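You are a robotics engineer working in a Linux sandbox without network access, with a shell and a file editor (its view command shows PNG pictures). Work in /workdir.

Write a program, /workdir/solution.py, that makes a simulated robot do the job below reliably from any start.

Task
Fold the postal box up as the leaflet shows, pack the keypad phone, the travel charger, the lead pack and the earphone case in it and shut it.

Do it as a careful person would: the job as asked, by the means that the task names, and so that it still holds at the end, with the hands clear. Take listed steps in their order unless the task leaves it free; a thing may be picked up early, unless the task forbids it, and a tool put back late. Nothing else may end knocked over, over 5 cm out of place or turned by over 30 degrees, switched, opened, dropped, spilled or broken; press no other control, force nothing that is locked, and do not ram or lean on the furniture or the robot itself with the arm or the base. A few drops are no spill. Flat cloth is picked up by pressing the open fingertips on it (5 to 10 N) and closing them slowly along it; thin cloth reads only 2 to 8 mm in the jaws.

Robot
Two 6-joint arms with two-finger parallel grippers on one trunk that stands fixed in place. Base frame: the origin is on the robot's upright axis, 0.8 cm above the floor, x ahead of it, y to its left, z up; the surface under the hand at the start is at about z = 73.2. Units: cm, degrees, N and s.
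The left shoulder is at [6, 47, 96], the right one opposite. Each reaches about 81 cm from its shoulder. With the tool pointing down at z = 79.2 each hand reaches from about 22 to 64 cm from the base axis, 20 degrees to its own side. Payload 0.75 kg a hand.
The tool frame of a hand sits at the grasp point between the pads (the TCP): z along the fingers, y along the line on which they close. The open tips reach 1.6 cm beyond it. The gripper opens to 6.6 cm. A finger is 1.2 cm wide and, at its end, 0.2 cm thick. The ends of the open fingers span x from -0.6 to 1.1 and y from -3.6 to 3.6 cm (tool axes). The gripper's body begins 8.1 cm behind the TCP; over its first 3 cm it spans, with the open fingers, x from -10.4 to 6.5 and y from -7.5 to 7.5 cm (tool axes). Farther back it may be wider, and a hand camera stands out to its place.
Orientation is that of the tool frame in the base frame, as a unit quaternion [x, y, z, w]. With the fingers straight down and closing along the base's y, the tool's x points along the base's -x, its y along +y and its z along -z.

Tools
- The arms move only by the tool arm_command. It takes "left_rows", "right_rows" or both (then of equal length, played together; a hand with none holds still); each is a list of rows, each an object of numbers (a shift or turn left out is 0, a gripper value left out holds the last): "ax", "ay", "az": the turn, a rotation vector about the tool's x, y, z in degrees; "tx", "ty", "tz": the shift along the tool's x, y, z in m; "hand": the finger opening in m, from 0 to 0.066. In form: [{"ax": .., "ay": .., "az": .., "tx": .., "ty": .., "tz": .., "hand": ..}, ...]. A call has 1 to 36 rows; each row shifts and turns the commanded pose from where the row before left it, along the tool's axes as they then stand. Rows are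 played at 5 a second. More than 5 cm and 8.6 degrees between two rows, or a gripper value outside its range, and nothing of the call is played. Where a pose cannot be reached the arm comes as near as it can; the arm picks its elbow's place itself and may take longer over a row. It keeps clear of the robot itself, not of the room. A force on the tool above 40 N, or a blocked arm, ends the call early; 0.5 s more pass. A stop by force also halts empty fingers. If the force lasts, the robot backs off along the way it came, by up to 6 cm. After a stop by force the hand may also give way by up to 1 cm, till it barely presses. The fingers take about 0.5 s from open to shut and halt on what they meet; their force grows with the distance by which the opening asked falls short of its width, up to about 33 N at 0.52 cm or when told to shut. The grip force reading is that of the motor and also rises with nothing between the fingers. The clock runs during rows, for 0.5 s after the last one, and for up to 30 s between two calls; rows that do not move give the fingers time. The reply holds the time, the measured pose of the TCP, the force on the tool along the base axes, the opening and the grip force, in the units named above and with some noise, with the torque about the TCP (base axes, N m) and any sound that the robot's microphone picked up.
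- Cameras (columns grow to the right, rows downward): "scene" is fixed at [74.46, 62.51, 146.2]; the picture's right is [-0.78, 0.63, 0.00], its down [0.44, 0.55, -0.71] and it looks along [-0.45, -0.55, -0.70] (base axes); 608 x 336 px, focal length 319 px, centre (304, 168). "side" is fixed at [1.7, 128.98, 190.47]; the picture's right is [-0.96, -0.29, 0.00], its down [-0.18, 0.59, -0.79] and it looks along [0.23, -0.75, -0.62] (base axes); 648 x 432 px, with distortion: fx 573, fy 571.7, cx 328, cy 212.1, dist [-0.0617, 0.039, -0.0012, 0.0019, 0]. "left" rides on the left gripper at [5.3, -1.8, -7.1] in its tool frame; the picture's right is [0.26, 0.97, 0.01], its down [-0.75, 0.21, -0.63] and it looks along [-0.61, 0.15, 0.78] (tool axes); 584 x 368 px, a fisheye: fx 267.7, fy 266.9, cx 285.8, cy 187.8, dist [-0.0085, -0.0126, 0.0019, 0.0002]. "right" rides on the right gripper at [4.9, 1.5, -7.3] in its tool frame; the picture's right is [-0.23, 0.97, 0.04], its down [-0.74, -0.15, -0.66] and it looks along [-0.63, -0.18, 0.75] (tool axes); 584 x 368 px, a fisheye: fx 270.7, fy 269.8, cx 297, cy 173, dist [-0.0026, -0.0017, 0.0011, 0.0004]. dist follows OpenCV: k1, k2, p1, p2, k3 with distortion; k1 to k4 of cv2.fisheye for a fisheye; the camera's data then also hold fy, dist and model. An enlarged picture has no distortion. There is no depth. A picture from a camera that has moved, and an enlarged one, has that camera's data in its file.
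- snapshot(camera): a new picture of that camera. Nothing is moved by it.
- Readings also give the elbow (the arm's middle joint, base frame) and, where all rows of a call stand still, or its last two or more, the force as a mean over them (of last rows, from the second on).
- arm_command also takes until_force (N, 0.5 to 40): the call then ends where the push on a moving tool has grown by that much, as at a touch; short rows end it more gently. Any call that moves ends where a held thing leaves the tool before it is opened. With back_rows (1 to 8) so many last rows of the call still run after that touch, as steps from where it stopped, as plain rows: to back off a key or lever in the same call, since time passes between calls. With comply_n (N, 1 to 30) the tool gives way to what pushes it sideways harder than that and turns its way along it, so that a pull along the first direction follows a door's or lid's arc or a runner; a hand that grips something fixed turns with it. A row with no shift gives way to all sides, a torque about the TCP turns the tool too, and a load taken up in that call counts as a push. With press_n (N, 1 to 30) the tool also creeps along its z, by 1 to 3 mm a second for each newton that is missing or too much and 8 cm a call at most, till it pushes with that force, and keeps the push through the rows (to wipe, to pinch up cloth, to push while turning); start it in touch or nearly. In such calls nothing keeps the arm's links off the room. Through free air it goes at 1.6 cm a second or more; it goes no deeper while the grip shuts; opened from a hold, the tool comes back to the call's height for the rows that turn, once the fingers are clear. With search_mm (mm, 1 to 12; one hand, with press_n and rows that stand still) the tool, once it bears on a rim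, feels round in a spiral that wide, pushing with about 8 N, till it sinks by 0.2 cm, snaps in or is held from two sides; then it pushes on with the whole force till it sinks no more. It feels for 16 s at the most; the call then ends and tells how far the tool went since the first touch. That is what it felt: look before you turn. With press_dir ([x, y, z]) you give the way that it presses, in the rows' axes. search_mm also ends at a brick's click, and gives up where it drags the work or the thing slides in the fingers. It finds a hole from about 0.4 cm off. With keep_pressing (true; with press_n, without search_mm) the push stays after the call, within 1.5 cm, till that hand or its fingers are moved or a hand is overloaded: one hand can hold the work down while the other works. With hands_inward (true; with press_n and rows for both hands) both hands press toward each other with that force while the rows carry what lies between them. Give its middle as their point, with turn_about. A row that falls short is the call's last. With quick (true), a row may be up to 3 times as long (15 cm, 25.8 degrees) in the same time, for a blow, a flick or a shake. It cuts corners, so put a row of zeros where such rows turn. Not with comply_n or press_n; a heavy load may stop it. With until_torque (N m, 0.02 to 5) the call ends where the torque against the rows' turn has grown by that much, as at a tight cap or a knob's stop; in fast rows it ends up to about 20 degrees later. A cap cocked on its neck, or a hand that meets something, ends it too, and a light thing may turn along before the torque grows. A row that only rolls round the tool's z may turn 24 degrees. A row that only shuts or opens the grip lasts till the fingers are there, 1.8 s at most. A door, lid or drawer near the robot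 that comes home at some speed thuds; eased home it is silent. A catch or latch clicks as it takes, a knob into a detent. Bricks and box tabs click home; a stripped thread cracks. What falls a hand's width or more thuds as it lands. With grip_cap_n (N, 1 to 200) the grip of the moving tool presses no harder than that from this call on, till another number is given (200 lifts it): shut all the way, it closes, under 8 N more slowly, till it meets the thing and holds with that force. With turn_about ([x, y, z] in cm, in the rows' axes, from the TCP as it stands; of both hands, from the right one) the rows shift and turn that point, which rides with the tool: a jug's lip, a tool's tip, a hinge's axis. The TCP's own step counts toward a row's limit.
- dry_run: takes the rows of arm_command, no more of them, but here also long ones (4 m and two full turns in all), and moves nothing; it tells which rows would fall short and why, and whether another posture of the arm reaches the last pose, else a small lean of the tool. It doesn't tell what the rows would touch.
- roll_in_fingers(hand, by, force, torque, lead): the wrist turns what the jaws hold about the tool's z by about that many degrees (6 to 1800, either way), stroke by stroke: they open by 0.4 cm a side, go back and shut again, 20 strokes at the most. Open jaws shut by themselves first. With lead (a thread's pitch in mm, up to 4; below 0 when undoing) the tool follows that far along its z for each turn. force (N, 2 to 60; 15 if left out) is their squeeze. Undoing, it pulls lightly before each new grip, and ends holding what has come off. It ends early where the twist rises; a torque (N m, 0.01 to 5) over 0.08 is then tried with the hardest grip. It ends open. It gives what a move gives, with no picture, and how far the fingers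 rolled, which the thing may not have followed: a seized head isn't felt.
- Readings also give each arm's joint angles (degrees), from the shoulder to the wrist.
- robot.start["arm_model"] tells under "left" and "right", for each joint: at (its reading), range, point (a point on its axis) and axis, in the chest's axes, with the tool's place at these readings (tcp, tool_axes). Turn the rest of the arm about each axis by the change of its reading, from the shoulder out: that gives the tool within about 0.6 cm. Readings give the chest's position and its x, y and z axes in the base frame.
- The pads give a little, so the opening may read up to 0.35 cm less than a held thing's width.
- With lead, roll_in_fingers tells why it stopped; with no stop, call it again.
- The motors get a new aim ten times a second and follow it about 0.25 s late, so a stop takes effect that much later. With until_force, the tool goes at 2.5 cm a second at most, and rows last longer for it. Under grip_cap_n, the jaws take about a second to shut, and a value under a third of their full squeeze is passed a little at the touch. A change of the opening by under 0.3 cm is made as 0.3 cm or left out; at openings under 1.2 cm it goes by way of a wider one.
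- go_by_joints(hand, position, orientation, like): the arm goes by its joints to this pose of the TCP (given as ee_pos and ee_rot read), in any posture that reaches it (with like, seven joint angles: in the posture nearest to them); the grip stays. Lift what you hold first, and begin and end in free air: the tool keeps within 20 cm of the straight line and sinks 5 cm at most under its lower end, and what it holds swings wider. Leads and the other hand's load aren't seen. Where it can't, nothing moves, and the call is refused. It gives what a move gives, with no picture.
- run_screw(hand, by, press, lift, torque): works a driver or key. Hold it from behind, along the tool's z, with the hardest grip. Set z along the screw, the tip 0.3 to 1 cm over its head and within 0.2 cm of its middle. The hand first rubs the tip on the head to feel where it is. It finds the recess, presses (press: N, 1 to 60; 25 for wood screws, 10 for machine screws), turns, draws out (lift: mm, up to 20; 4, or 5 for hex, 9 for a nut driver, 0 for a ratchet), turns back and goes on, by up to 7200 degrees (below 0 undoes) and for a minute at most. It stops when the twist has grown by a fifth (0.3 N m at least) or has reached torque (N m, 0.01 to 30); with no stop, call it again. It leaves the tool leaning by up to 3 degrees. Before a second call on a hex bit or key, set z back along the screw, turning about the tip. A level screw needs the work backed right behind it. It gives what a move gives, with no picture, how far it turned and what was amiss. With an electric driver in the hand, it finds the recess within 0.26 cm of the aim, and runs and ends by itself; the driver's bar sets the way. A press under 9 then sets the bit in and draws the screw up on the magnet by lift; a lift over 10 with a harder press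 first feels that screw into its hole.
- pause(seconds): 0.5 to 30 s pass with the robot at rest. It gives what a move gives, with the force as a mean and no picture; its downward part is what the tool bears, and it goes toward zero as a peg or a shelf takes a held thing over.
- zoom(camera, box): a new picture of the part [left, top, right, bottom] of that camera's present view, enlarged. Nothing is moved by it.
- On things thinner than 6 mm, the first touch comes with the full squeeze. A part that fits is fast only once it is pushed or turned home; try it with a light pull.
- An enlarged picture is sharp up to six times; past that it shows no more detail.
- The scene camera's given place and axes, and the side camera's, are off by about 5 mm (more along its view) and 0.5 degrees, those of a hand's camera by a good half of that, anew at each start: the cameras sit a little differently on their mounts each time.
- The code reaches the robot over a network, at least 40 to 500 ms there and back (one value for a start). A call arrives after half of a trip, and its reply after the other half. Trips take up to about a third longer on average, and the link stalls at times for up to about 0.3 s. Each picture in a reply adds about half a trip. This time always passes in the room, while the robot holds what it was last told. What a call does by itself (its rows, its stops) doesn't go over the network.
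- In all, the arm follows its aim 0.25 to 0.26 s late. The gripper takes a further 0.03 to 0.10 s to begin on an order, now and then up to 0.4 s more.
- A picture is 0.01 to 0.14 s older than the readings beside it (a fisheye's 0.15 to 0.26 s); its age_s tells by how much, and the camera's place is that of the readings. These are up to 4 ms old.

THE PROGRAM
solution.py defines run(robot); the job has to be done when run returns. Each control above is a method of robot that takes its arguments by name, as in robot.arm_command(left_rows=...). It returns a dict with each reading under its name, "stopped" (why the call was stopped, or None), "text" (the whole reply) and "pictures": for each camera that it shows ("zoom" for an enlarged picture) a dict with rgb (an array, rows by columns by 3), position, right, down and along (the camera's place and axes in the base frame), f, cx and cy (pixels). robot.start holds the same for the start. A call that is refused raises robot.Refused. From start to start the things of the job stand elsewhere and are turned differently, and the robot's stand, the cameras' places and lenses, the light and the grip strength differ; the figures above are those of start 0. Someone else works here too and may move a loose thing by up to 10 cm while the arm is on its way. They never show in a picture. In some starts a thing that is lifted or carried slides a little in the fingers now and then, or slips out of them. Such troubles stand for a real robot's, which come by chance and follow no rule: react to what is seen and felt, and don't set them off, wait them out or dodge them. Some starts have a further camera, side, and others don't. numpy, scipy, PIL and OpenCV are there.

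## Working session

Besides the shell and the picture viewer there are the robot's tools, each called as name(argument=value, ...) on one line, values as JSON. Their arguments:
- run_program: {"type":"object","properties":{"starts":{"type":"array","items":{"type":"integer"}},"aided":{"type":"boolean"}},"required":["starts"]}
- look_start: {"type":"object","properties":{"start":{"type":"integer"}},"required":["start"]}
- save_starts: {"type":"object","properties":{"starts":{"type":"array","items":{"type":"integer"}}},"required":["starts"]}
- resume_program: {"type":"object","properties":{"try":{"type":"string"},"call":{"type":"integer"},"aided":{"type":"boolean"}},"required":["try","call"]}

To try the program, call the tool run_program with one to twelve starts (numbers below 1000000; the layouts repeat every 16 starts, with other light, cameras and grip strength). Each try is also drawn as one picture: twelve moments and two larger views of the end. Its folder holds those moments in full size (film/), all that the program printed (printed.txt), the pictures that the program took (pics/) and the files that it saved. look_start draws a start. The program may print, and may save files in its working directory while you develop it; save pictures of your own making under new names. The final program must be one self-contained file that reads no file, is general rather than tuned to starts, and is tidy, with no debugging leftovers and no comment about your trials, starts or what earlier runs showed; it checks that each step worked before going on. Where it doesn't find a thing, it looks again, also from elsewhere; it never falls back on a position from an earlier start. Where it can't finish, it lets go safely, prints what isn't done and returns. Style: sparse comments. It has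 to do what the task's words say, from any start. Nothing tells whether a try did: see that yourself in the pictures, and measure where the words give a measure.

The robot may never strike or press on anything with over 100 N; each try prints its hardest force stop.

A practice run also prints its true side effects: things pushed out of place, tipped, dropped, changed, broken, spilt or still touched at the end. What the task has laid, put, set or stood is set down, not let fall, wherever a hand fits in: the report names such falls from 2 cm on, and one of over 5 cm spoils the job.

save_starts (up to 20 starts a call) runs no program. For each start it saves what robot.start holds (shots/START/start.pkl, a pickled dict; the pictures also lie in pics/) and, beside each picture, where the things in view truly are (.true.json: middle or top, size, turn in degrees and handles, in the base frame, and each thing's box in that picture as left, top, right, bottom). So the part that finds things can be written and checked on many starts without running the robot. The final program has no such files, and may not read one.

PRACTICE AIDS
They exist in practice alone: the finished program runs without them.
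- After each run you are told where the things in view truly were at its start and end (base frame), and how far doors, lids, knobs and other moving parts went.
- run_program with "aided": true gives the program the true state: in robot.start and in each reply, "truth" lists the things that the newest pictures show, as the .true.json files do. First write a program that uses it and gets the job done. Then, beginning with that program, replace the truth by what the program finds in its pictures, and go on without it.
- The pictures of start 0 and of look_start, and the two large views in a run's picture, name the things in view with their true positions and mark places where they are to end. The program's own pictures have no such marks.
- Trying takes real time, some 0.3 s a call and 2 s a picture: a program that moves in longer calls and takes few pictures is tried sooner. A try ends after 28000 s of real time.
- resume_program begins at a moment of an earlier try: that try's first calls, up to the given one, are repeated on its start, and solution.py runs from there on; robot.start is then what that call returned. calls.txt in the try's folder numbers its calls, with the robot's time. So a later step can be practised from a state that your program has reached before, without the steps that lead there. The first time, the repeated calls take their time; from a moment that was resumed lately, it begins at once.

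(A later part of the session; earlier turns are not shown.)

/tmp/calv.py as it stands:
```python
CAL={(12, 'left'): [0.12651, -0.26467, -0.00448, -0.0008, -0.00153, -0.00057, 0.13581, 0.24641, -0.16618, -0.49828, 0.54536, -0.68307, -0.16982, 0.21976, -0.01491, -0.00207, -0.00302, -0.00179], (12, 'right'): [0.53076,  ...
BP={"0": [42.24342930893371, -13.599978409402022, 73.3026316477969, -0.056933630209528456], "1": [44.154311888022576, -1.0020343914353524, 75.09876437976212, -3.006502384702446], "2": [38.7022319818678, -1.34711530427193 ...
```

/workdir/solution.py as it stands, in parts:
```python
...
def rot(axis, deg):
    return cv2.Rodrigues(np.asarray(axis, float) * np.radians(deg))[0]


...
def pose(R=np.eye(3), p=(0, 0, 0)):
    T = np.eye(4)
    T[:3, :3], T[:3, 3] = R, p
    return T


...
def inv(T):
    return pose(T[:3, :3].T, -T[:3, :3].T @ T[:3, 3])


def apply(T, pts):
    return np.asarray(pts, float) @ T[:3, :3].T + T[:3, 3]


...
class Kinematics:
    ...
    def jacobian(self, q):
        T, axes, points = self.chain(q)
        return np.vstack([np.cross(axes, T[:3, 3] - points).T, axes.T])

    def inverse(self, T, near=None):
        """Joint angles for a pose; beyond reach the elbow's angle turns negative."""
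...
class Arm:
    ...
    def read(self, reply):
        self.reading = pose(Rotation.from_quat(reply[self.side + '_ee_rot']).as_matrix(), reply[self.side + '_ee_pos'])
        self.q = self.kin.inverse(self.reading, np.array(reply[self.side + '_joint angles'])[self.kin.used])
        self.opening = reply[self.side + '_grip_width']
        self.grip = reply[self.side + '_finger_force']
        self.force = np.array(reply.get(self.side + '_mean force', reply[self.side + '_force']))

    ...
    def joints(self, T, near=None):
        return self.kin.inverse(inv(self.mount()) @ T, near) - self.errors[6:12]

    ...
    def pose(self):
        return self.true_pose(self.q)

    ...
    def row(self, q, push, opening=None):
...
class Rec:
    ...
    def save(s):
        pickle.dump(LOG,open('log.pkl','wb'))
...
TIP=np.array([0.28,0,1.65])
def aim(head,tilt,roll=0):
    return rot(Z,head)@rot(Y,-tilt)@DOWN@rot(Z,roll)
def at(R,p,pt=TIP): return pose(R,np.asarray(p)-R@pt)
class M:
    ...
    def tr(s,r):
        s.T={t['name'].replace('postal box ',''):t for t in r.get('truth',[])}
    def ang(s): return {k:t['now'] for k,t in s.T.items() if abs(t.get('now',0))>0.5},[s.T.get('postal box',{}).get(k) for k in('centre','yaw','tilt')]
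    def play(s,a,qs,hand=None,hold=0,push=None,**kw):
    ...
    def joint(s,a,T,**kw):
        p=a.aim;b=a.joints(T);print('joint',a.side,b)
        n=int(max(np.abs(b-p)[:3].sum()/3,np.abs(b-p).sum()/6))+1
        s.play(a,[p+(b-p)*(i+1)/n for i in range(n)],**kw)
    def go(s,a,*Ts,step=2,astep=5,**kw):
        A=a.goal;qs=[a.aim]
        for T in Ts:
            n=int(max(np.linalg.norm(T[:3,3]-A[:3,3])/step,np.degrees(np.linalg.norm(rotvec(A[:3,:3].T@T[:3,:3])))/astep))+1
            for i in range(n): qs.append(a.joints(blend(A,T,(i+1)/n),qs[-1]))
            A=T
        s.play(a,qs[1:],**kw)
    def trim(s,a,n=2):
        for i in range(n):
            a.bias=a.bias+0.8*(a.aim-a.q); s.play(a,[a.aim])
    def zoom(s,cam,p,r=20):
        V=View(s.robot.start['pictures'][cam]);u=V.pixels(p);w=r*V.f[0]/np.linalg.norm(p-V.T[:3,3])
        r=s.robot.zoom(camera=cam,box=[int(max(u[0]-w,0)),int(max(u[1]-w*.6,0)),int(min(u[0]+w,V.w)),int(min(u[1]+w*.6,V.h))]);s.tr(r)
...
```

run_program(starts=[12], aided=true)

```text
start 12: the program ran to its end; ended at 123 s after 36 calls; force stops 0; side effects: post box is still touched; picture: runs/009_start12/film.png
truly, at the start (base frame, cm): postal box middle [42.2, -2.1, 73.6], turned -176.0 degrees; keypad phone middle [43.6, 25.2, 74.2], turned 86.0 degrees; postal box inside top [42.2, -2.2, 73.7], turned -176.0 degrees; travel charger middle [47.7, -45.6, 74.5], turned 55.0 degrees; lead pack middle [63.3, 21.8, 74.5], turned -115.0 degrees; earphone case middle [59.1, -34.2, 74.4], turned -70.0 degrees; postal box lid middle [43.5, -23.7, 73.6], turned to 0.0 degrees (shut 90.0, open 0.0); postal box right lid wing middle [31.0, -24.8, 73.6], turned to 0.0 degrees (shut 90.0, open 0.0); postal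 box back wall middle [42.9, -13.2, 73.6], turned to -0.0 degrees (shut 90.0, open 0.0); postal box lid flap middle [44.2, -33.9, 73.6], turned to 0.0 degrees (shut 90.0, open 0.0); postal box right back ear middle [29.3, -13.9, 73.6], turned to 0.0 degrees (shut 90.0, open 0.0); postal box left lid wing middle [56.1, -23.3, 73.6], turned to 0.0 degrees (shut 90.0, open 0.0); postal box left back ear middle [56.5, -12.3, 73.6], turned to 0.0 degrees (shut 90.0, open 0.0); postal box right side middle [28.6, -2.9, 73.6], turned to 0.0 degrees (shut 90.0, open 0.0); postal box right front ear middle [27.9, 8.3, 73.6], turned to -0.0 degrees (shut 90.0, open 0.0); postal box wall top middle [41.3, 11.8, 73.6], turned to -0.0 degrees (shut 90.0, open 0.0)
truly, at the end (base frame, cm): postal box middle [42.6, -2.3, 73.6], turned -178.0 degrees; keypad phone middle [43.6, 25.2, 74.2], turned 86.0 degrees; postal box inside top [42.6, -2.5, 73.7], turned -178.0 degrees; travel charger middle [47.7, -45.6, 74.5], turned 55.0 degrees; lead pack middle [63.3, 21.8, 74.5], turned -115.0 degrees; earphone case middle [59.1, -34.2, 74.4], turned -70.0 degrees; postal box right side middle [29.0, -2.8, 73.6], turned to 1.1 degrees (shut 90.0, open 0.0); postal box right front ear middle [28.6, 8.4, 73.6], turned to 0.0 degrees (shut 90.0, open 0.0); postal box left side middle [56.2, -1.8, 73.6], turned to 0.0 degrees (shut 90.0, open 0.0); postal box back wall middle [43.0, -13.4, 73.6], turned to 0.0 degrees (shut 90.0, open 0.0); postal box front wall middle [42.2, 8.8, 73.6], turned to 0.0 degrees (shut 90.0, open 0.0); postal box left back ear middle [56.6, -12.8, 73.6], turned to 0.0 degrees (shut 90.0, open 0.0); postal box wall top middle [42.1, 11.6, 73.6], turned to -0.0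 degrees (shut 90.0, open 0.0); postal box left front ear middle [55.8, 9.5, 73.6], turned to 0.0 degrees (shut 90.0, open 0.0); postal box right back ear middle [29.5, -13.9, 73.6], turned to 0.0 degrees (shut 90.0, open 0.0); postal box inner wall middle [42.0, 14.3, 73.6], turned to -0.0 degrees (shut 90.0, open 0.0)
truly, parts that move: postal box lid turns from 90 (shut) to 0 (open) degrees: 0 at the start, 0 to 0 on the way, 0 at the end; postal box right lid wing turns from 90 (shut) to 0 (open) degrees: 0 at the start, 0 to 0 on the way, 0 at the end; postal box back wall turns from 90 (shut) to 0 (open) degrees: -0 at the start, -0 to -0 on the way, 0 at the end; postal box lid flap turns from 90 (shut) to 0 (open) degrees: 0 at the start, 0 to 0 on the way, 0 at the end; postal box right back ear turns from 90 (shut) to 0 (open) degrees: 0 at the start, 0 to 0 on the way, 0 at the end; postal box left lid wing turns from 90 (shut) to 0 (open) degrees: 0 at the start, 0 to 0 on the way, 0 at the end; postal box left back ear turns from 90 (shut) to 0 (open) degrees: 0 at the start, 0 to 0 on the way, 0 at the end; postal box right side turns from 90 (shut) to 0 (open) degrees: 0 at the start, 0 to 1.1 on the way, 1.1 at the end
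joint left [ 50.71   2.54 111.19   0.52  65.77 -18.51]
joint right [47.71 40.74 77.89  2.41 30.02 -3.82]
R aim [-4.99 -0.01  1.5 ] is [-5.16 -0.14  1.49] [-1.3 -3.5  2. ] {}
R aim [-4.99 -0.01  0.3 ] is [-5.17 -0.11  0.63] [-3.3 -3.2  4. ] {}
R aim [-4.99 -0.01  0.3 ] is [-4.98 -0.    0.42] [ 2.9  2.2 13.1] {}
joint left [64.86 28.62 95.77  8.63 41.32 64.24]
L aim [16.99 -4.    1.2 ] is [16.96 -4.08  1.05] [ 2.  -1.2  2. ] {}
L aim [16.99 -4.   -0.05] is [17.01 -4.39 -0.25] [-3.4  7.1  3.4] {}
L aim [16.49 -4.   -0.05] is [16.47 -4.27 -0.19] [-14.8   8.5   4.4] {}
L aim [16.39 -4.    1.2 ] is [13.01 -5.21  1.07] [ 0.7  0.9 -6.3] {'right side': 1.0}
L aim [15.89 -4.    2.5 ] is [13.56 -5.    2.25] [-0.4  1.5 -6.3] {'right side': 1.0}
L aim [17.79 -4.    2.  ] is [17.83 -4.08  1.85] [  5.4 -10.1  -5. ] {'right side': 1.0}
L aim [17.79 -4.   -1.  ] is [17.93 -4.18 -0.97] [-3.7  7.6  4.4] {'right side': 1.0}
L aim [14.49 -4.    2.  ] is [14.64 -4.15  1.66] [-0.7 -0.6 -6. ] {'right side': 1.1}
L aim [16.99 -4.    2.  ] is [16.95 -4.05  1.79] [  5.4 -10.3  -5.6] {'right side': 1.1}
L aim [12.99 -4.    2.  ] is [13.07 -4.13  1.9 ] [-6.6  8.8  2.9] {'right side': 1.1}
L aim [16.99 -4.    2.  ] is [16.86 -4.05  1.76] [ 5.5 -9.1 -6.3] {'right side': 1.1}
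L aim [11.99 -4.    2.  ] is [12.14 -4.06  1.95] [-6.7  9.7  3.4] {'right side': 1.1}
L aim [16.99 -4.    2.  ] is [16.96 -3.99  1.81] [ 6.4 -9.5 -5.5] {'right side': 1.1}
L aim [10.99 -4.    2.  ] is [11.24 -4.02  1.84] [-7.   8.6  3.3] {'right side': 1.1}
L aim [16.99 -4.    2.  ] is [17.   -3.99  1.77] [ 5.5 -9.4 -6.6] {'right side': 1.1}
L aim [ 9.99 -4.    2.  ] is [10.32 -3.99  1.87] [-5.7  8.7  2.5] {'right side': 1.1}
L aim [16.99 -4.    2.  ] is [17.06 -3.91  1.83] [ 5.  -8.9 -5.9] {'right side': 1.1}
L aim [ 8.49 -4.01  2.  ] is [ 8.89 -3.93  1.82] [-6.1  8.8  3.6] {'right side': 1.1}
L aim [16.99 -4.    2.  ] is [17.08 -3.81  1.7 ] [ 5.6 -9.6 -5.3] {'right side': 1.1}
L aim [ 6.99 -4.01  2.  ] is [ 7.34 -3.76  1.83] [-8.2  8.8  2.9] {'right side': 1.1}
L aim [16.99 -4.    2.  ] is [16.94 -3.83  1.7 ] [ 5.2 -8.2 -5.5] {'right side': 1.1}
1 ({'right side': 1.1}, [[42.6, -2.3, 73.6], -178.0, 0])
3 ({'right side': 1.1}, [[42.6, -2.3, 73.6], -178.0, 0])
10 ({'right side': 1.1}, [[42.6, -2.3, 73.6], -178.0, 0])
30 ({'right side': 1.1}, [[42.6, -2.3, 73.6], -178.0, 0])
```

```bash
cd /workdir; cat > /tmp/e3.py <<'E'
def run(robot):
    robot=Rec(robot); m=M(robot)
    L,R=m.A['left'],m.A['right']
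    for a in (L,R): a.errors=np.array(CAL[12,a.side])
    b=BP['12'];B=pose(rot(Z,np.degrees(b[3])),b[:3]);Bi=inv(B)
    P=lambda *p:apply(B,p)
    D=lambda *p:B[:3,:3]@np.array(p,float)
    tp=np.array([.28,-3.3,1.65])
    def st(a,tag): print(tag,'aim',apply(Bi@a.goal,tp),'is',apply(Bi@a.pose,tp),a.force,m.ang()[0])
    try:
        m.joint(L,at(aim(-70,0,0),[28,20,92]),hand=6.6)
        Rr=aim(50,35,0)
        m.joint(R,at(Rr,P(-8,0,8)),hand=6.6);m.go(R,at(Rr,P(-8,0,1.5)));m.trim(R,1)
        m.go(R,at(Rr,P(-8,0,0.3)),step=.3)
        m.play(R,[R.aim],push=(0,0,-12))
        Rl=rot(D(0,1,0),15)@aim(-86,5,0)
        A=lambda *p:at(Rl,P(*p),tp)
        m.joint(L,A(16.6,-2,8));m.go(L,A(16.6,-2,1.2));m.trim(L);st(L,'L')
        m.go(L,A(16.6,-2,-0.1));st(L,'L')
        m.go(L,A(16.05,-2,-.1),push=D(-3,0,0));st(L,'L')
        m.go(L,A(16.0,-2,.6),step=.3);st(L,'L')
        m.go(L,A(15.9,-2,1.2),step=.3);st(L,'L')
        m.go(L,A(15.4,-2,2),step=.3,push=D(-1,0,0));st(L,'L')
        m.go(L,A(16.6,-2,2),push=(0,0,0));st(L,'L')
        m.zoom('scene',P(5,0,0))
        m.go(L,A(16.6,-2,0));st(L,'L')
        m.go(L,A(15.5,-2,0.1),A(15,-2,1),A(14.5,-2,2.5),step=.3);st(L,'L')
        for x in (17,13,17,12,17,11,17,10,17,9,17):
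            m.go(L,A(x,-2,2.5),step=.6);st(L,'L')
        m.zoom('scene',P(5,0,0))
        for t in (1,10,30):
            m.tr(robot.pause(seconds=t));print(t,m.ang())
    finally:
        robot.save()
E
cat src/{a_base,b_kin,c_box,d_arm,x_dev,x_m2}.py /tmp/calv.py /tmp/e3.py > solution.py
```

```text
(no output)
```

run_program(starts=[12], aided=true)

```text
start 12: the program ran to its end; ended at 107 s after 34 calls; force stops 0; side effects: post box is still touched; picture: runs/010_start12/film.png
truly, at the start (base frame, cm): postal box middle [42.2, -2.1, 73.6], turned -176.0 degrees; keypad phone middle [43.6, 25.2, 74.2], turned 86.0 degrees; postal box inside top [42.2, -2.2, 73.7], turned -176.0 degrees; travel charger middle [47.7, -45.6, 74.5], turned 55.0 degrees; lead pack middle [63.3, 21.8, 74.5], turned -115.0 degrees; earphone case middle [59.1, -34.2, 74.4], turned -70.0 degrees; postal box lid middle [43.5, -23.7, 73.6], turned to 0.0 degrees (shut 90.0, open 0.0); postal box right lid wing middle [31.0, -24.8, 73.6], turned to 0.0 degrees (shut 90.0, open 0.0); postal box back wall middle [42.9, -13.2, 73.6], turned to -0.0 degrees (shut 90.0, open 0.0); postal box lid flap middle [44.2, -33.9, 73.6], turned to 0.0 degrees (shut 90.0, open 0.0); postal box right back ear middle [29.3, -13.9, 73.6], turned to 0.0 degrees (shut 90.0, open 0.0); postal box left lid wing middle [56.1, -23.3, 73.6], turned to 0.0 degrees (shut 90.0, open 0.0); postal box left back ear middle [56.5, -12.3, 73.6], turned to 0.0 degrees (shut 90.0, open 0.0); postal box right side middle [28.6, -2.9, 73.6], turned to 0.0 degrees (shut 90.0, open 0.0); postal box right front ear middle [27.9, 8.3, 73.6], turned to -0.0 degrees (shut 90.0, open 0.0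); postal box wall top middle [41.3, 11.8, 73.6], turned to -0.0 degrees (shut 90.0, open 0.0)
truly, at the end (base frame, cm): postal box middle [42.1, -2.2, 73.6], turned -176.0 degrees; keypad phone middle [43.6, 25.2, 74.2], turned 86.0 degrees; postal box inside top [42.1, -2.4, 73.7], turned -176.0 degrees; travel charger middle [47.7, -45.6, 74.5], turned 55.0 degrees; lead pack middle [63.3, 21.8, 74.5], turned -115.0 degrees; earphone case middle [59.1, -34.2, 74.4], turned -70.0 degrees; postal box left side middle [55.6, -1.4, 73.6], turned to 0.0 degrees (shut 90.0, open 0.0); postal box right side middle [28.5, -3.1, 73.6], turned to 0.0 degrees (shut 90.0, open 0.0); postal box front wall middle [41.4, 8.9, 73.6], turned to 0.0 degrees (shut 90.0, open 0.0); postal box right front ear middle [27.8, 8.2, 73.6], turned to 0.0 degrees (shut 90.0, open 0.0); postal box left back ear middle [56.3, -12.4, 73.6], turned to 0.0 degrees (shut 90.0, open 0.0); postal box left front ear middle [54.9, 9.9, 73.6], turned to 0.0 degrees (shut 90.0, open 0.0); postal box back wall middle [42.7, -13.3, 73.6], turned to 0.0 degrees (shut 90.0, open 0.0); postal box wall top middle [41.2, 11.7, 73.6], turned to -0.0 degrees (shut 90.0, open 0.0); postal box right back ear middle [29.2, -14.1, 73.6], turned to 0.0 degrees (shut 90.0, open 0.0); postal box inner wall middle [41.0, 14.4, 73.6], turned to -0.0 degrees (shut 90.0, open 0.0)
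truly, parts that move: postal box lid turns from 90 (shut) to 0 (open) degrees: 0 at the start, 0 to 0 on the way, -0 at the end; postal box right lid wing turns from 90 (shut) to 0 (open) degrees: 0 at the start, 0 to 0 on the way, 0 at the end; postal box back wall turns from 90 (shut) to 0 (open) degrees: -0 at the start, -0 to -0 on the way, 0 at the end; postal box lid flap turns from 90 (shut) to 0 (open) degrees: 0 at the start, 0 to 0 on the way, 0 at the end; postal box right back ear turns from 90 (shut) to 0 (open) degrees: 0 at the start, 0 to 0 on the way, 0 at the end; postal box left lid wing turns from 90 (shut) to 0 (open) degrees: 0 at the start, 0 to 0 on the way, 0 at the end; postal box left back ear turns from 90 (shut) to 0 (open) degrees: 0 at the start, 0 to 0 on the way, 0 at the end; postal box right side turns from 90 (shut) to 0 (open) degrees: 0 at the start, 0 to 9.2 on the way, 0 at the end
joint left [ 50.71   2.54 111.19   0.52  65.77 -18.51]
joint right [45.29 42.79 76.11  6.3  24.93 -9.29]
joint left [ 69.83  36.01  80.57 -15.21  54.68  -7.95]
L aim [16.59 -2.    1.2 ] is [16.54 -2.08  0.88] [ 2.8 -4.7  0.4] {}
L aim [16.59 -2.   -0.1 ] is [16.58 -2.06  0.07] [0.7 1.6 3.3] {}
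L aim [16.04 -2.   -0.1 ] is [16.07 -2.23 -0.1 ] [-9.5  5.7  3.5] {}
L aim [15.99 -2.    0.6 ] is [16.07 -2.24  0.1 ] [-7.2 -1.4 -7.6] {'right side': 2.3}
L aim [15.89 -2.    1.2 ] is [16.02 -2.24  0.68] [-5.1 -4.1 -9.1] {'right side': 9.2}
L aim [15.39 -2.    2.  ] is [14.32 -2.64  1.78] [ 0.   1.6 -6.3] {}
L aim [16.59 -2.    2.  ] is [16.79 -2.    1.8 ] [  4.2 -12.9  -5.2] {}
L aim [16.59 -2.    0.  ] is [16.85 -1.94  0.27] [ 0.  -1.8  4.1] {}
L aim [14.49 -2.    2.5 ] is [14.82 -2.27  2.09] [-1.8  0.1 -4.7] {}
L aim [16.99 -2.    2.5 ] is [17.11 -2.19  2.36] [ 3.9 -8.4 -4.8] {}
L aim [12.99 -2.    2.5 ] is [13.23 -2.16  2.47] [-5.9 11.4  1.9] {}
L aim [16.99 -2.    2.5 ] is [17.07 -2.13  2.28] [  5.1 -12.4  -5.5] {}
L aim [11.99 -2.    2.5 ] is [12.32 -2.1   2.48] [-6.3 12.4  2.9] {}
L aim [16.99 -2.    2.5 ] is [17.09 -2.09  2.36] [  5.4 -13.4  -4.8] {}
L aim [10.99 -2.01  2.5 ] is [11.27 -2.04  2.48] [-5.9 11.4  2.7] {}
L aim [16.99 -2.    2.5 ] is [17.09 -2.03  2.31] [  6.1 -12.2  -5. ] {}
L aim [ 9.99 -2.01  2.5 ] is [10.32 -1.99  2.56] [-6.1 12.   2.8] {}
L aim [16.99 -2.    2.5 ] is [17.09 -2.    2.35] [  5.4 -12.1  -5.1] {}
L aim [ 8.99 -2.01  2.5 ] is [ 9.48 -1.94  2.58] [-7.5 11.8  3.1] {}
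!! None ['left hand out of reach, approached as far as the arm can: row 1 (row 1: the arm would meet the other arm; short by 1.0 cm and 1.0 degrees)']
L aim [16.99 -2.    2.5 ] is [ 9.49 -1.96  2.58] [-4.7  7.8  0.6] {}
1 ({}, [[42.1, -2.2, 73.6], -176.0, 0])
10 ({}, [[42.1, -2.2, 73.6], -176.0, 0])
30 ({}, [[42.1, -2.2, 73.6], -176.0, 0])
```

```bash
cd /workdir; python3 - <<'E'
s=open('/tmp/e3.py').read()
a=s.index("        m.go(L,A(16.05,-2,-.1)");b=s.index("        for t in (1,10,30)")
s=s[:a]+"""        m.go(L,A(16.05,-2,-.14),push=D(-4,0,-1));st(L,'L')
        def arc(a0,a1,F=4,r=4.91,Ft=1.0):
            rows=[]
            for t in np.radians(np.arange(a0,a1+.1,4)):
                e=np.array([np.cos(t),0,np.sin(t)]);n=np.array([-np.sin(t),0,np.cos(t)])
                rows.append(L.row(L.joints(A(*(np.array([11.14,-2,0])+r*e))),D(*(-F*e+Ft*n))))
            m.r=robot.arm_command(left_rows=rows);L.read(m.r);m.tr(m.r);st(L,'arc')
        arc(0,20);arc(20,40);arc(40,60)
        m.go(L,A(16.9,-2,4.5),push=(0,0,0),step=.5);st(L,'L')
        m.zoom('scene',P(5,0,0))
        m.go(L,A(16.9,-2,0.2));st(L,'L')
        m.go(L,A(15.5,-2,0.2),A(15,-2,1),A(14.5,-2,2.5),step=.3);st(L,'L')
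        for x in (17,13,17,12,17,11,17,10,17):
            m.go(L,A(x,-2,2.5),step=.6);st(L,'L')
        m.zoom('scene',P(5,0,0))
        import os
        print(os.getcwd(),os.path.exists('/workdir/boxposes.json'),os.listdir('.'))
"""+s[b:]
open('/tmp/e3.py','w').write(s)
E
cat src/{a_base,b_kin,c_box,d_arm,x_dev,x_m2}.py /tmp/calv.py /tmp/e3.py > solution.py
```

```text
(no output)
```

run_program(starts=[12], aided=true)

```text
start 12: the program ran to its end; ended at 106 s after 32 calls; force stops 0; side effects: post box is still touched; picture: runs/011_start12/film.png
truly, at the start (base frame, cm): postal box middle [42.2, -2.1, 73.6], turned -176.0 degrees; keypad phone middle [43.6, 25.2, 74.2], turned 86.0 degrees; postal box inside top [42.2, -2.2, 73.7], turned -176.0 degrees; travel charger middle [47.7, -45.6, 74.5], turned 55.0 degrees; lead pack middle [63.3, 21.8, 74.5], turned -115.0 degrees; earphone case middle [59.1, -34.2, 74.4], turned -70.0 degrees; postal box lid middle [43.5, -23.7, 73.6], turned to 0.0 degrees (shut 90.0, open 0.0); postal box right lid wing middle [31.0, -24.8, 73.6], turned to 0.0 degrees (shut 90.0, open 0.0); postal box back wall middle [42.9, -13.2, 73.6], turned to -0.0 degrees (shut 90.0, open 0.0); postal box lid flap middle [44.2, -33.9, 73.6], turned to 0.0 degrees (shut 90.0, open 0.0); postal box right back ear middle [29.3, -13.9, 73.6], turned to 0.0 degrees (shut 90.0, open 0.0); postal box left lid wing middle [56.1, -23.3, 73.6], turned to 0.0 degrees (shut 90.0, open 0.0); postal box left back ear middle [56.5, -12.3, 73.6], turned to 0.0 degrees (shut 90.0, open 0.0); postal box right side middle [28.6, -2.9, 73.6], turned to 0.0 degrees (shut 90.0, open 0.0); postal box right front ear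 middle [27.9, 8.3, 73.6], turned to -0.0 degrees (shut 90.0, open 0.0); postal box wall top middle [41.3, 11.8, 73.6], turned to -0.0 degrees (shut 90.0, open 0.0)
truly, at the end (base frame, cm): postal box middle [42.3, -2.2, 73.6], turned -177.0 degrees; keypad phone middle [43.6, 25.2, 74.2], turned 86.0 degrees; postal box inside top [42.3, -2.3, 73.7], turned -177.0 degrees; travel charger middle [47.7, -45.6, 74.5], turned 55.0 degrees; lead pack middle [63.3, 21.8, 74.5], turned -115.0 degrees; earphone case middle [59.1, -34.2, 74.4], turned -70.0 degrees; postal box right side middle [28.7, -3.0, 73.6], turned to 0.0 degrees (shut 90.0, open 0.0); postal box left side middle [55.9, -1.4, 73.6], turned to 0.0 degrees (shut 90.0, open 0.0); postal box right front ear middle [28.1, 8.3, 73.6], turned to 0.0 degrees (shut 90.0, open 0.0); postal box left back ear middle [56.5, -12.4, 73.6], turned to 0.0 degrees (shut 90.0, open 0.0); postal box left front ear middle [55.2, 9.9, 73.6], turned to 0.0 degrees (shut 90.0, open 0.0); postal box back wall middle [43.0, -13.3, 73.6], turned to 0.0 degrees (shut 90.0, open 0.0); postal box front wall middle [41.6, 8.9, 73.6], turned to 0.0 degrees (shut 90.0, open 0.0); postal box right back ear middle [29.4, -14.0, 73.6], turned to 0.0 degrees (shut 90.0, open 0.0); postal box wall top middle [41.5, 11.7, 73.6], turned to -0.0 degrees (shut 90.0, open 0.0); postal box inner wall middle [41.3, 14.5, 73.6], turned to -0.0 degrees (shut 90.0, open 0.0)
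truly, parts that move: postal box lid turns from 90 (shut) to 0 (open) degrees: 0 at the start, 0 to 0 on the way, -0 at the end; postal box right lid wing turns from 90 (shut) to 0 (open) degrees: 0 at the start, 0 to 0 on the way, 0 at the end; postal box back wall turns from 90 (shut) to 0 (open) degrees: -0 at the start, -0 to -0 on the way, 0 at the end; postal box lid flap turns from 90 (shut) to 0 (open) degrees: 0 at the start, 0 to 0 on the way, 0 at the end; postal box right back ear turns from 90 (shut) to 0 (open) degrees: 0 at the start, 0 to 0 on the way, 0 at the end; postal box left lid wing turns from 90 (shut) to 0 (open) degrees: 0 at the start, 0 to 0 on the way, 0 at the end; postal box left back ear turns from 90 (shut) to 0 (open) degrees: 0 at the start, 0 to 0 on the way, 0 at the end; postal box right side turns from 90 (shut) to 0 (open) degrees: 0 at the start, 0 to 0 on the way, 0 at the end
joint left [ 50.71   2.54 111.19   0.52  65.77 -18.51]
joint right [45.29 42.79 76.11  6.3  24.93 -9.29]
joint left [ 69.83  36.01  80.57 -15.21  54.68  -7.95]
L aim [16.59 -2.    1.2 ] is [16.58 -2.22  0.75] [ 2.2 -7.8 -1.3] {}
L aim [16.59 -2.   -0.1 ] is [16.61 -2.03  0.17] [0.5 0.7 3.3] {}
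L aim [16.04 -2.   -0.14] is [15.88 -2.29 -0.05] [-12.8  11.8   4.1] {}
arc aim [15.74 -2.    1.68] is [12.46 -3.32  1.69] [ 0.6 -0.6 -5.5] {}
arc aim [14.89 -2.    3.16] is [12.47 -3.33  2.9 ] [-1.2 -0.4 -6.2] {}
arc aim [13.58 -2.    4.25] is [11.94 -3.16  3.84] [-0.9  0.8 -6.8] {}
L aim [16.89 -2.    4.5 ] is [17.02 -2.12  4.41] [  4.8 -12.7  -4.5] {}
L aim [16.89 -2.    0.2 ] is [17.08 -2.03  0.61] [ 0.6 -3.   4. ] {}
L aim [14.49 -2.    2.5 ] is [14.82 -2.3   2.3 ] [-1.8  0.1 -4.7] {}
L aim [16.99 -2.    2.5 ] is [17.13 -2.13  2.49] [  4.8 -12.7  -5. ] {}
L aim [12.99 -2.    2.5 ] is [13.25 -2.18  2.58] [-6.  10.5  2.5] {}
L aim [16.99 -2.    2.5 ] is [17.13 -2.1   2.46] [  5.6 -12.2  -5.3] {}
L aim [11.99 -2.    2.5 ] is [12.38 -2.1   2.59] [-6.  11.1  2. ] {}
L aim [16.99 -2.    2.5 ] is [17.11 -2.1   2.46] [  5.8 -12.9  -4.8] {}
L aim [10.99 -2.01  2.5 ] is [11.29 -2.04  2.54] [-7.1 12.2  2. ] {}
L aim [16.99 -2.    2.5 ] is [17.08 -2.11  2.32] [  5.1 -13.   -5.1] {}
L aim [ 9.99 -2.01  2.5 ] is [10.32 -2.04  2.58] [-7.7 12.5  2.4] {}
L aim [16.99 -2.    2.5 ] is [17.09 -2.17  2.29] [  5.2 -13.4  -5.1] {}
/workdir/runs/011_start12 True ['.link', 'solution.py', 'printed.txt', 'pics']
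1 ({}, [[42.3, -2.2, 73.6], -177.0, 0])
10 ({}, [[42.3, -2.2, 73.6], -177.0, 0])
30 ({}, [[42.3, -2.2, 73.6], -177.0, 0])
```

```bash
cd /workdir; cat > /tmp/e3.py <<'E'
def run(robot):
    robot=Rec(robot); m=M(robot)
    L,R=m.A['left'],m.A['right']
    for a in (L,R): a.errors=np.array(CAL[12,a.side])
    b=BP['12'];B=pose(rot(Z,np.degrees(b[3])),b[:3])
    P=lambda *p:apply(B,p)
    D=lambda *p:B[:3,:3]@np.array(p,float)
    tp=np.array([.28,-3.3,1.65])
    def st(a,tag):
        dq=a.kin.inverse(a.command,a.q)-a.q;J=a.kin.jacobian(a.q)
        print(tag,'aim',apply(inv(B)@a.goal,tp)[::2],'is',apply(inv(B)@a.pose,tp)[::2],'Flat %.1f'%(np.radians(dq[0])*43/np.linalg.norm(J[:3,0])*100),a.force[2],m.ang()[0])
    try:
        m.joint(L,at(aim(-70,0,0),[28,20,92]),hand=6.6)
        Rr=aim(50,35,0)
        m.joint(R,at(Rr,P(-8,5,8)),hand=6.6);m.go(R,at(Rr,P(-8,5,1.5)));m.trim(R,1)
        m.go(R,at(Rr,P(-8,5,0.3)),step=.3)
        m.play(R,[R.aim],push=(0,0,-4))
        m.go(R,at(Rr,P(-6.5,5,0.3)),step=.3,push=D(1.8,0,-4));print(m.ang(),apply(inv(B)@R.pose,TIP))
        m.play(R,[R.q],push=(0,0,-18))
        c=np.array(m.T['postal box']['centre']);B[:2,3]=c[:2];B[:3,:3]=rot(Z,m.T['postal box']['yaw']);print(m.ang())
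        Rl=rot(D(0,1,0),13)@aim(-86,5,0)
        A=lambda x,z:at(Rl,P(x,-5,z),tp)
        m.joint(L,A(16.5,8));m.go(L,A(16.5,1.2));m.trim(L,1);st(L,'L')
        m.go(L,A(16.3,-.5),A(15.6,-1.5),step=.5);st(L,'L')
        m.go(L,A(15.4,-1.5),push=D(-3,0,0));st(L,'L')
        for x,z in ((15.3,-.5),(15,.5),(14.4,1.5)):
            m.go(L,A(x,z),step=.3);st(L,'L')
        m.go(L,A(17,1.5),push=(0,0,0),step=.5);st(L,'L')
        m.go(L,A(16.3,-.5),A(15.6,-1),A(15,-.5),A(14.5,.5),A(14,1.5),A(13.5,2.5),step=.3);st(L,'L')
        for x in (14,15,16,14,13,12,13,14,16,12,11,10,11,12,16,10,9,8,16):
            m.go(L,A(x,2.5),step=.6);st(L,'L')
        m.zoom('scene',P(5,0,0))
        for t in (1,10,30):
            m.tr(robot.pause(seconds=t));print(t,m.ang())
    finally:
        robot.save()
E
cat src/{a_base,b_kin,c_box,d_arm,x_dev,x_m2}.py /tmp/calv.py /tmp/e3.py > solution.py
```

```text
(no output)
```

run_program(starts=[12], aided=true)

```text
start 12: the program ran to its end; ended at 112 s after 41 calls; force stops 0; side effects: post box is still touched; picture: runs/012_start12/film.png
truly, at the start (base frame, cm): postal box middle [42.2, -2.1, 73.6], turned -176.0 degrees; keypad phone middle [43.6, 25.2, 74.2], turned 86.0 degrees; postal box inside top [42.2, -2.2, 73.7], turned -176.0 degrees; travel charger middle [47.7, -45.6, 74.5], turned 55.0 degrees; lead pack middle [63.3, 21.8, 74.5], turned -115.0 degrees; earphone case middle [59.1, -34.2, 74.4], turned -70.0 degrees; postal box lid middle [43.5, -23.7, 73.6], turned to 0.0 degrees (shut 90.0, open 0.0); postal box right lid wing middle [31.0, -24.8, 73.6], turned to 0.0 degrees (shut 90.0, open 0.0); postal box back wall middle [42.9, -13.2, 73.6], turned to -0.0 degrees (shut 90.0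, open 0.0); postal box lid flap middle [44.2, -33.9, 73.6], turned to 0.0 degrees (shut 90.0, open 0.0); postal box right back ear middle [29.3, -13.9, 73.6], turned to 0.0 degrees (shut 90.0, open 0.0); postal box left lid wing middle [56.1, -23.3, 73.6], turned to 0.0 degrees (shut 90.0, open 0.0); postal box left back ear middle [56.5, -12.3, 73.6], turned to 0.0 degrees (shut 90.0, open 0.0); postal box right side middle [28.6, -2.9, 73.6], turned to 0.0 degrees (shut 90.0, open 0.0); postal box right front ear middle [27.9, 8.3, 73.6], turned to -0.0 degrees (shut 90.0, open 0.0); postal box wall top middle [41.3, 11.8, 73.6], turned to -0.0 degrees (shut 90.0, open 0.0)
truly, at the end (base frame, cm): postal box middle [41.1, -2.2, 73.6], turned -177.0 degrees; keypad phone middle [43.6, 25.2, 74.2], turned 86.0 degrees; postal box inside top [41.1, -2.4, 73.7], turned -177.0 degrees; travel charger middle [47.7, -45.6, 74.5], turned 55.0 degrees; lead pack middle [63.3, 21.8, 74.5], turned -115.0 degrees; earphone case middle [59.1, -34.2, 74.4], turned -70.0 degrees; postal box right side middle [27.5, -2.8, 74.2], turned to 14.8 degrees (shut 90.0, open 0.0); postal box right front ear middle [27.0, 8.4, 74.2], turned to 0.0 degrees (shut 90.0, open 0.0); postal box left side middle [54.7, -1.6, 73.6], turned to 0.2 degrees (shut 90.0, open 0.0); postal box left back ear middle [55.1, -12.6, 73.6], turned to 0.0 degrees (shut 90.0, open 0.0); postal box back wall middle [41.6, -13.3, 73.6], turned to 0.0 degrees (shut 90.0, open 0.0); postal box front wall middle [40.6, 8.9, 73.6], turned to -0.0 degrees (shut 90.0, open 0.0); postal box right back ear middle [28.1, -13.9, 74.2], turned to 0.0 degrees (shut 90.0, open 0.0); postal box wall top middle [40.4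, 11.7, 73.6], turned to -0.0 degrees (shut 90.0, open 0.0); postal box left lid wing middle [54.6, -23.7, 73.6], turned to 0.1 degrees (shut 90.0, open 0.0); postal box left front ear middle [54.1, 9.6, 73.6], turned to 0.0 degrees (shut 90.0, open 0.0)
truly, parts that move: postal box lid turns from 90 (shut) to 0 (open) degrees: 0 at the start, 0 to 0 on the way, -0 at the end; postal box right lid wing turns from 90 (shut) to 0 (open) degrees: 0 at the start, 0 to 0 on the way, 0 at the end; postal box back wall turns from 90 (shut) to 0 (open) degrees: -0 at the start, -0 to -0 on the way, 0 at the end; postal box lid flap turns from 90 (shut) to 0 (open) degrees: 0 at the start, 0 to 0 on the way, 0 at the end; postal box right back ear turns from 90 (shut) to 0 (open) degrees: 0 at the start, 0 to 0 on the way, 0 at the end; postal box left lid wing turns from 90 (shut) to 0 (open) degrees: 0 at the start, 0 to 0.1 on the way, 0.1 at the end; postal box left back ear turns from 90 (shut) to 0 (open) degrees: 0 at the start, 0 to 0 on the way, 0 at the end; postal box right side turns from 90 (shut) to 0 (open) degrees: 0 at the start, 0 to 37.4 on the way, 14.8 at the end
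joint left [ 50.71   2.54 111.19   0.52  65.77 -18.51]
joint right [ 40.82  37.38  86.58  14.37  20.61 -20.69]
({}, [[41.0, -2.2, 73.6], -176.0, 0]) [-6.65  5.03  0.52]
({}, [[40.9, -2.3, 73.6], -176.0, 0])
joint left [ 69.48  31.31  88.97 -13.43  51.45  -8.43]
L aim [16.49  1.2 ] is [16.22  1.31] Flat 0.8 3.0 {}
L aim [15.59 -1.5 ] is [15.71 -1.36] Flat -0.4 4.5 {}
L aim [15.39 -1.5 ] is [15.65 -1.37] Flat -3.7 6.0 {}
L aim [15.29 -0.5 ] is [15.55 -0.92] Flat -3.9 -9.2 {'right side': 5.4}
L aim [14.99  0.5 ] is [15.29 -0.26] Flat -4.0 -10.8 {'right side': 13.4}
L aim [14.39  1.5 ] is [14.84  0.7 ] Flat -4.0 -9.7 {'right side': 25.3}
L aim [16.99  1.5 ] is [16.81  1.41] Flat 0.5 -5.2 {'right side': 9.0}
L aim [13.49  2.5 ] is [14.52  1.66] Flat -1.6 -11.3 {'right side': 35.6}
L aim [13.99  2.5 ] is [14.44  1.8 ] Flat -0.1 -10.7 {'right side': 37.4}
L aim [14.99  2.5 ] is [15.15  2.13] Flat 0.2 -8.7 {'right side': 28.8}
L aim [15.99  2.5 ] is [15.8   2.46] Flat 0.7 -5.0 {'right side': 14.8}
L aim [13.99  2.5 ] is [13.96  2.72] Flat -0.1 2.8 {'right side': 14.8}
L aim [12.99  2.5 ] is [13.    2.62] Flat -0.2 2.5 {'right side': 14.8}
L aim [11.99  2.5 ] is [12.03  2.66] Flat -0.2 2.2 {'right side': 14.8}
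L aim [12.99  2.5 ] is [12.87  2.5 ] Flat 0.6 -5.9 {'right side': 14.8}
L aim [13.99  2.5 ] is [13.83  2.48] Flat 0.6 -4.7 {'right side': 14.8}
L aim [15.99  2.5 ] is [15.75  2.55] Flat 0.6 -5.2 {'right side': 14.8}
L aim [11.99  2.5 ] is [12.02  2.63] Flat -0.2 2.2 {'right side': 14.8}
L aim [10.99  2.5 ] is [11.03  2.64] Flat -0.3 1.1 {'right side': 14.8}
L aim [9.99 2.5 ] is [9.94 2.65] Flat -0.1 2.5 {'right side': 14.8}
L aim [10.99  2.5 ] is [10.91  2.52] Flat 0.6 -5.3 {'right side': 14.8}
L aim [11.99  2.5 ] is [11.78  2.57] Flat 0.8 -5.7 {'right side': 14.8}
L aim [15.99  2.5 ] is [15.8   2.53] Flat 0.7 -4.1 {'right side': 14.8}
L aim [9.99 2.5 ] is [10.01  2.63] Flat -0.2 2.7 {'right side': 14.8}
L aim [8.99 2.5 ] is [9.  2.6] Flat -0.2 2.3 {'right side': 14.8}
L aim [7.99 2.5 ] is [7.96 2.66] Flat -0.1 2.0 {'right side': 14.8}
L aim [15.99  2.5 ] is [15.76  2.55] Flat 0.8 -5.6 {'right side': 14.8}
1 ({'right side': 14.8}, [[41.1, -2.2, 73.6], -177.0, 0])
10 ({'right side': 14.8}, [[41.1, -2.2, 73.6], -177.0, 0])
30 ({'right side': 14.8}, [[41.1, -2.2, 73.6], -177.0, 0])
```

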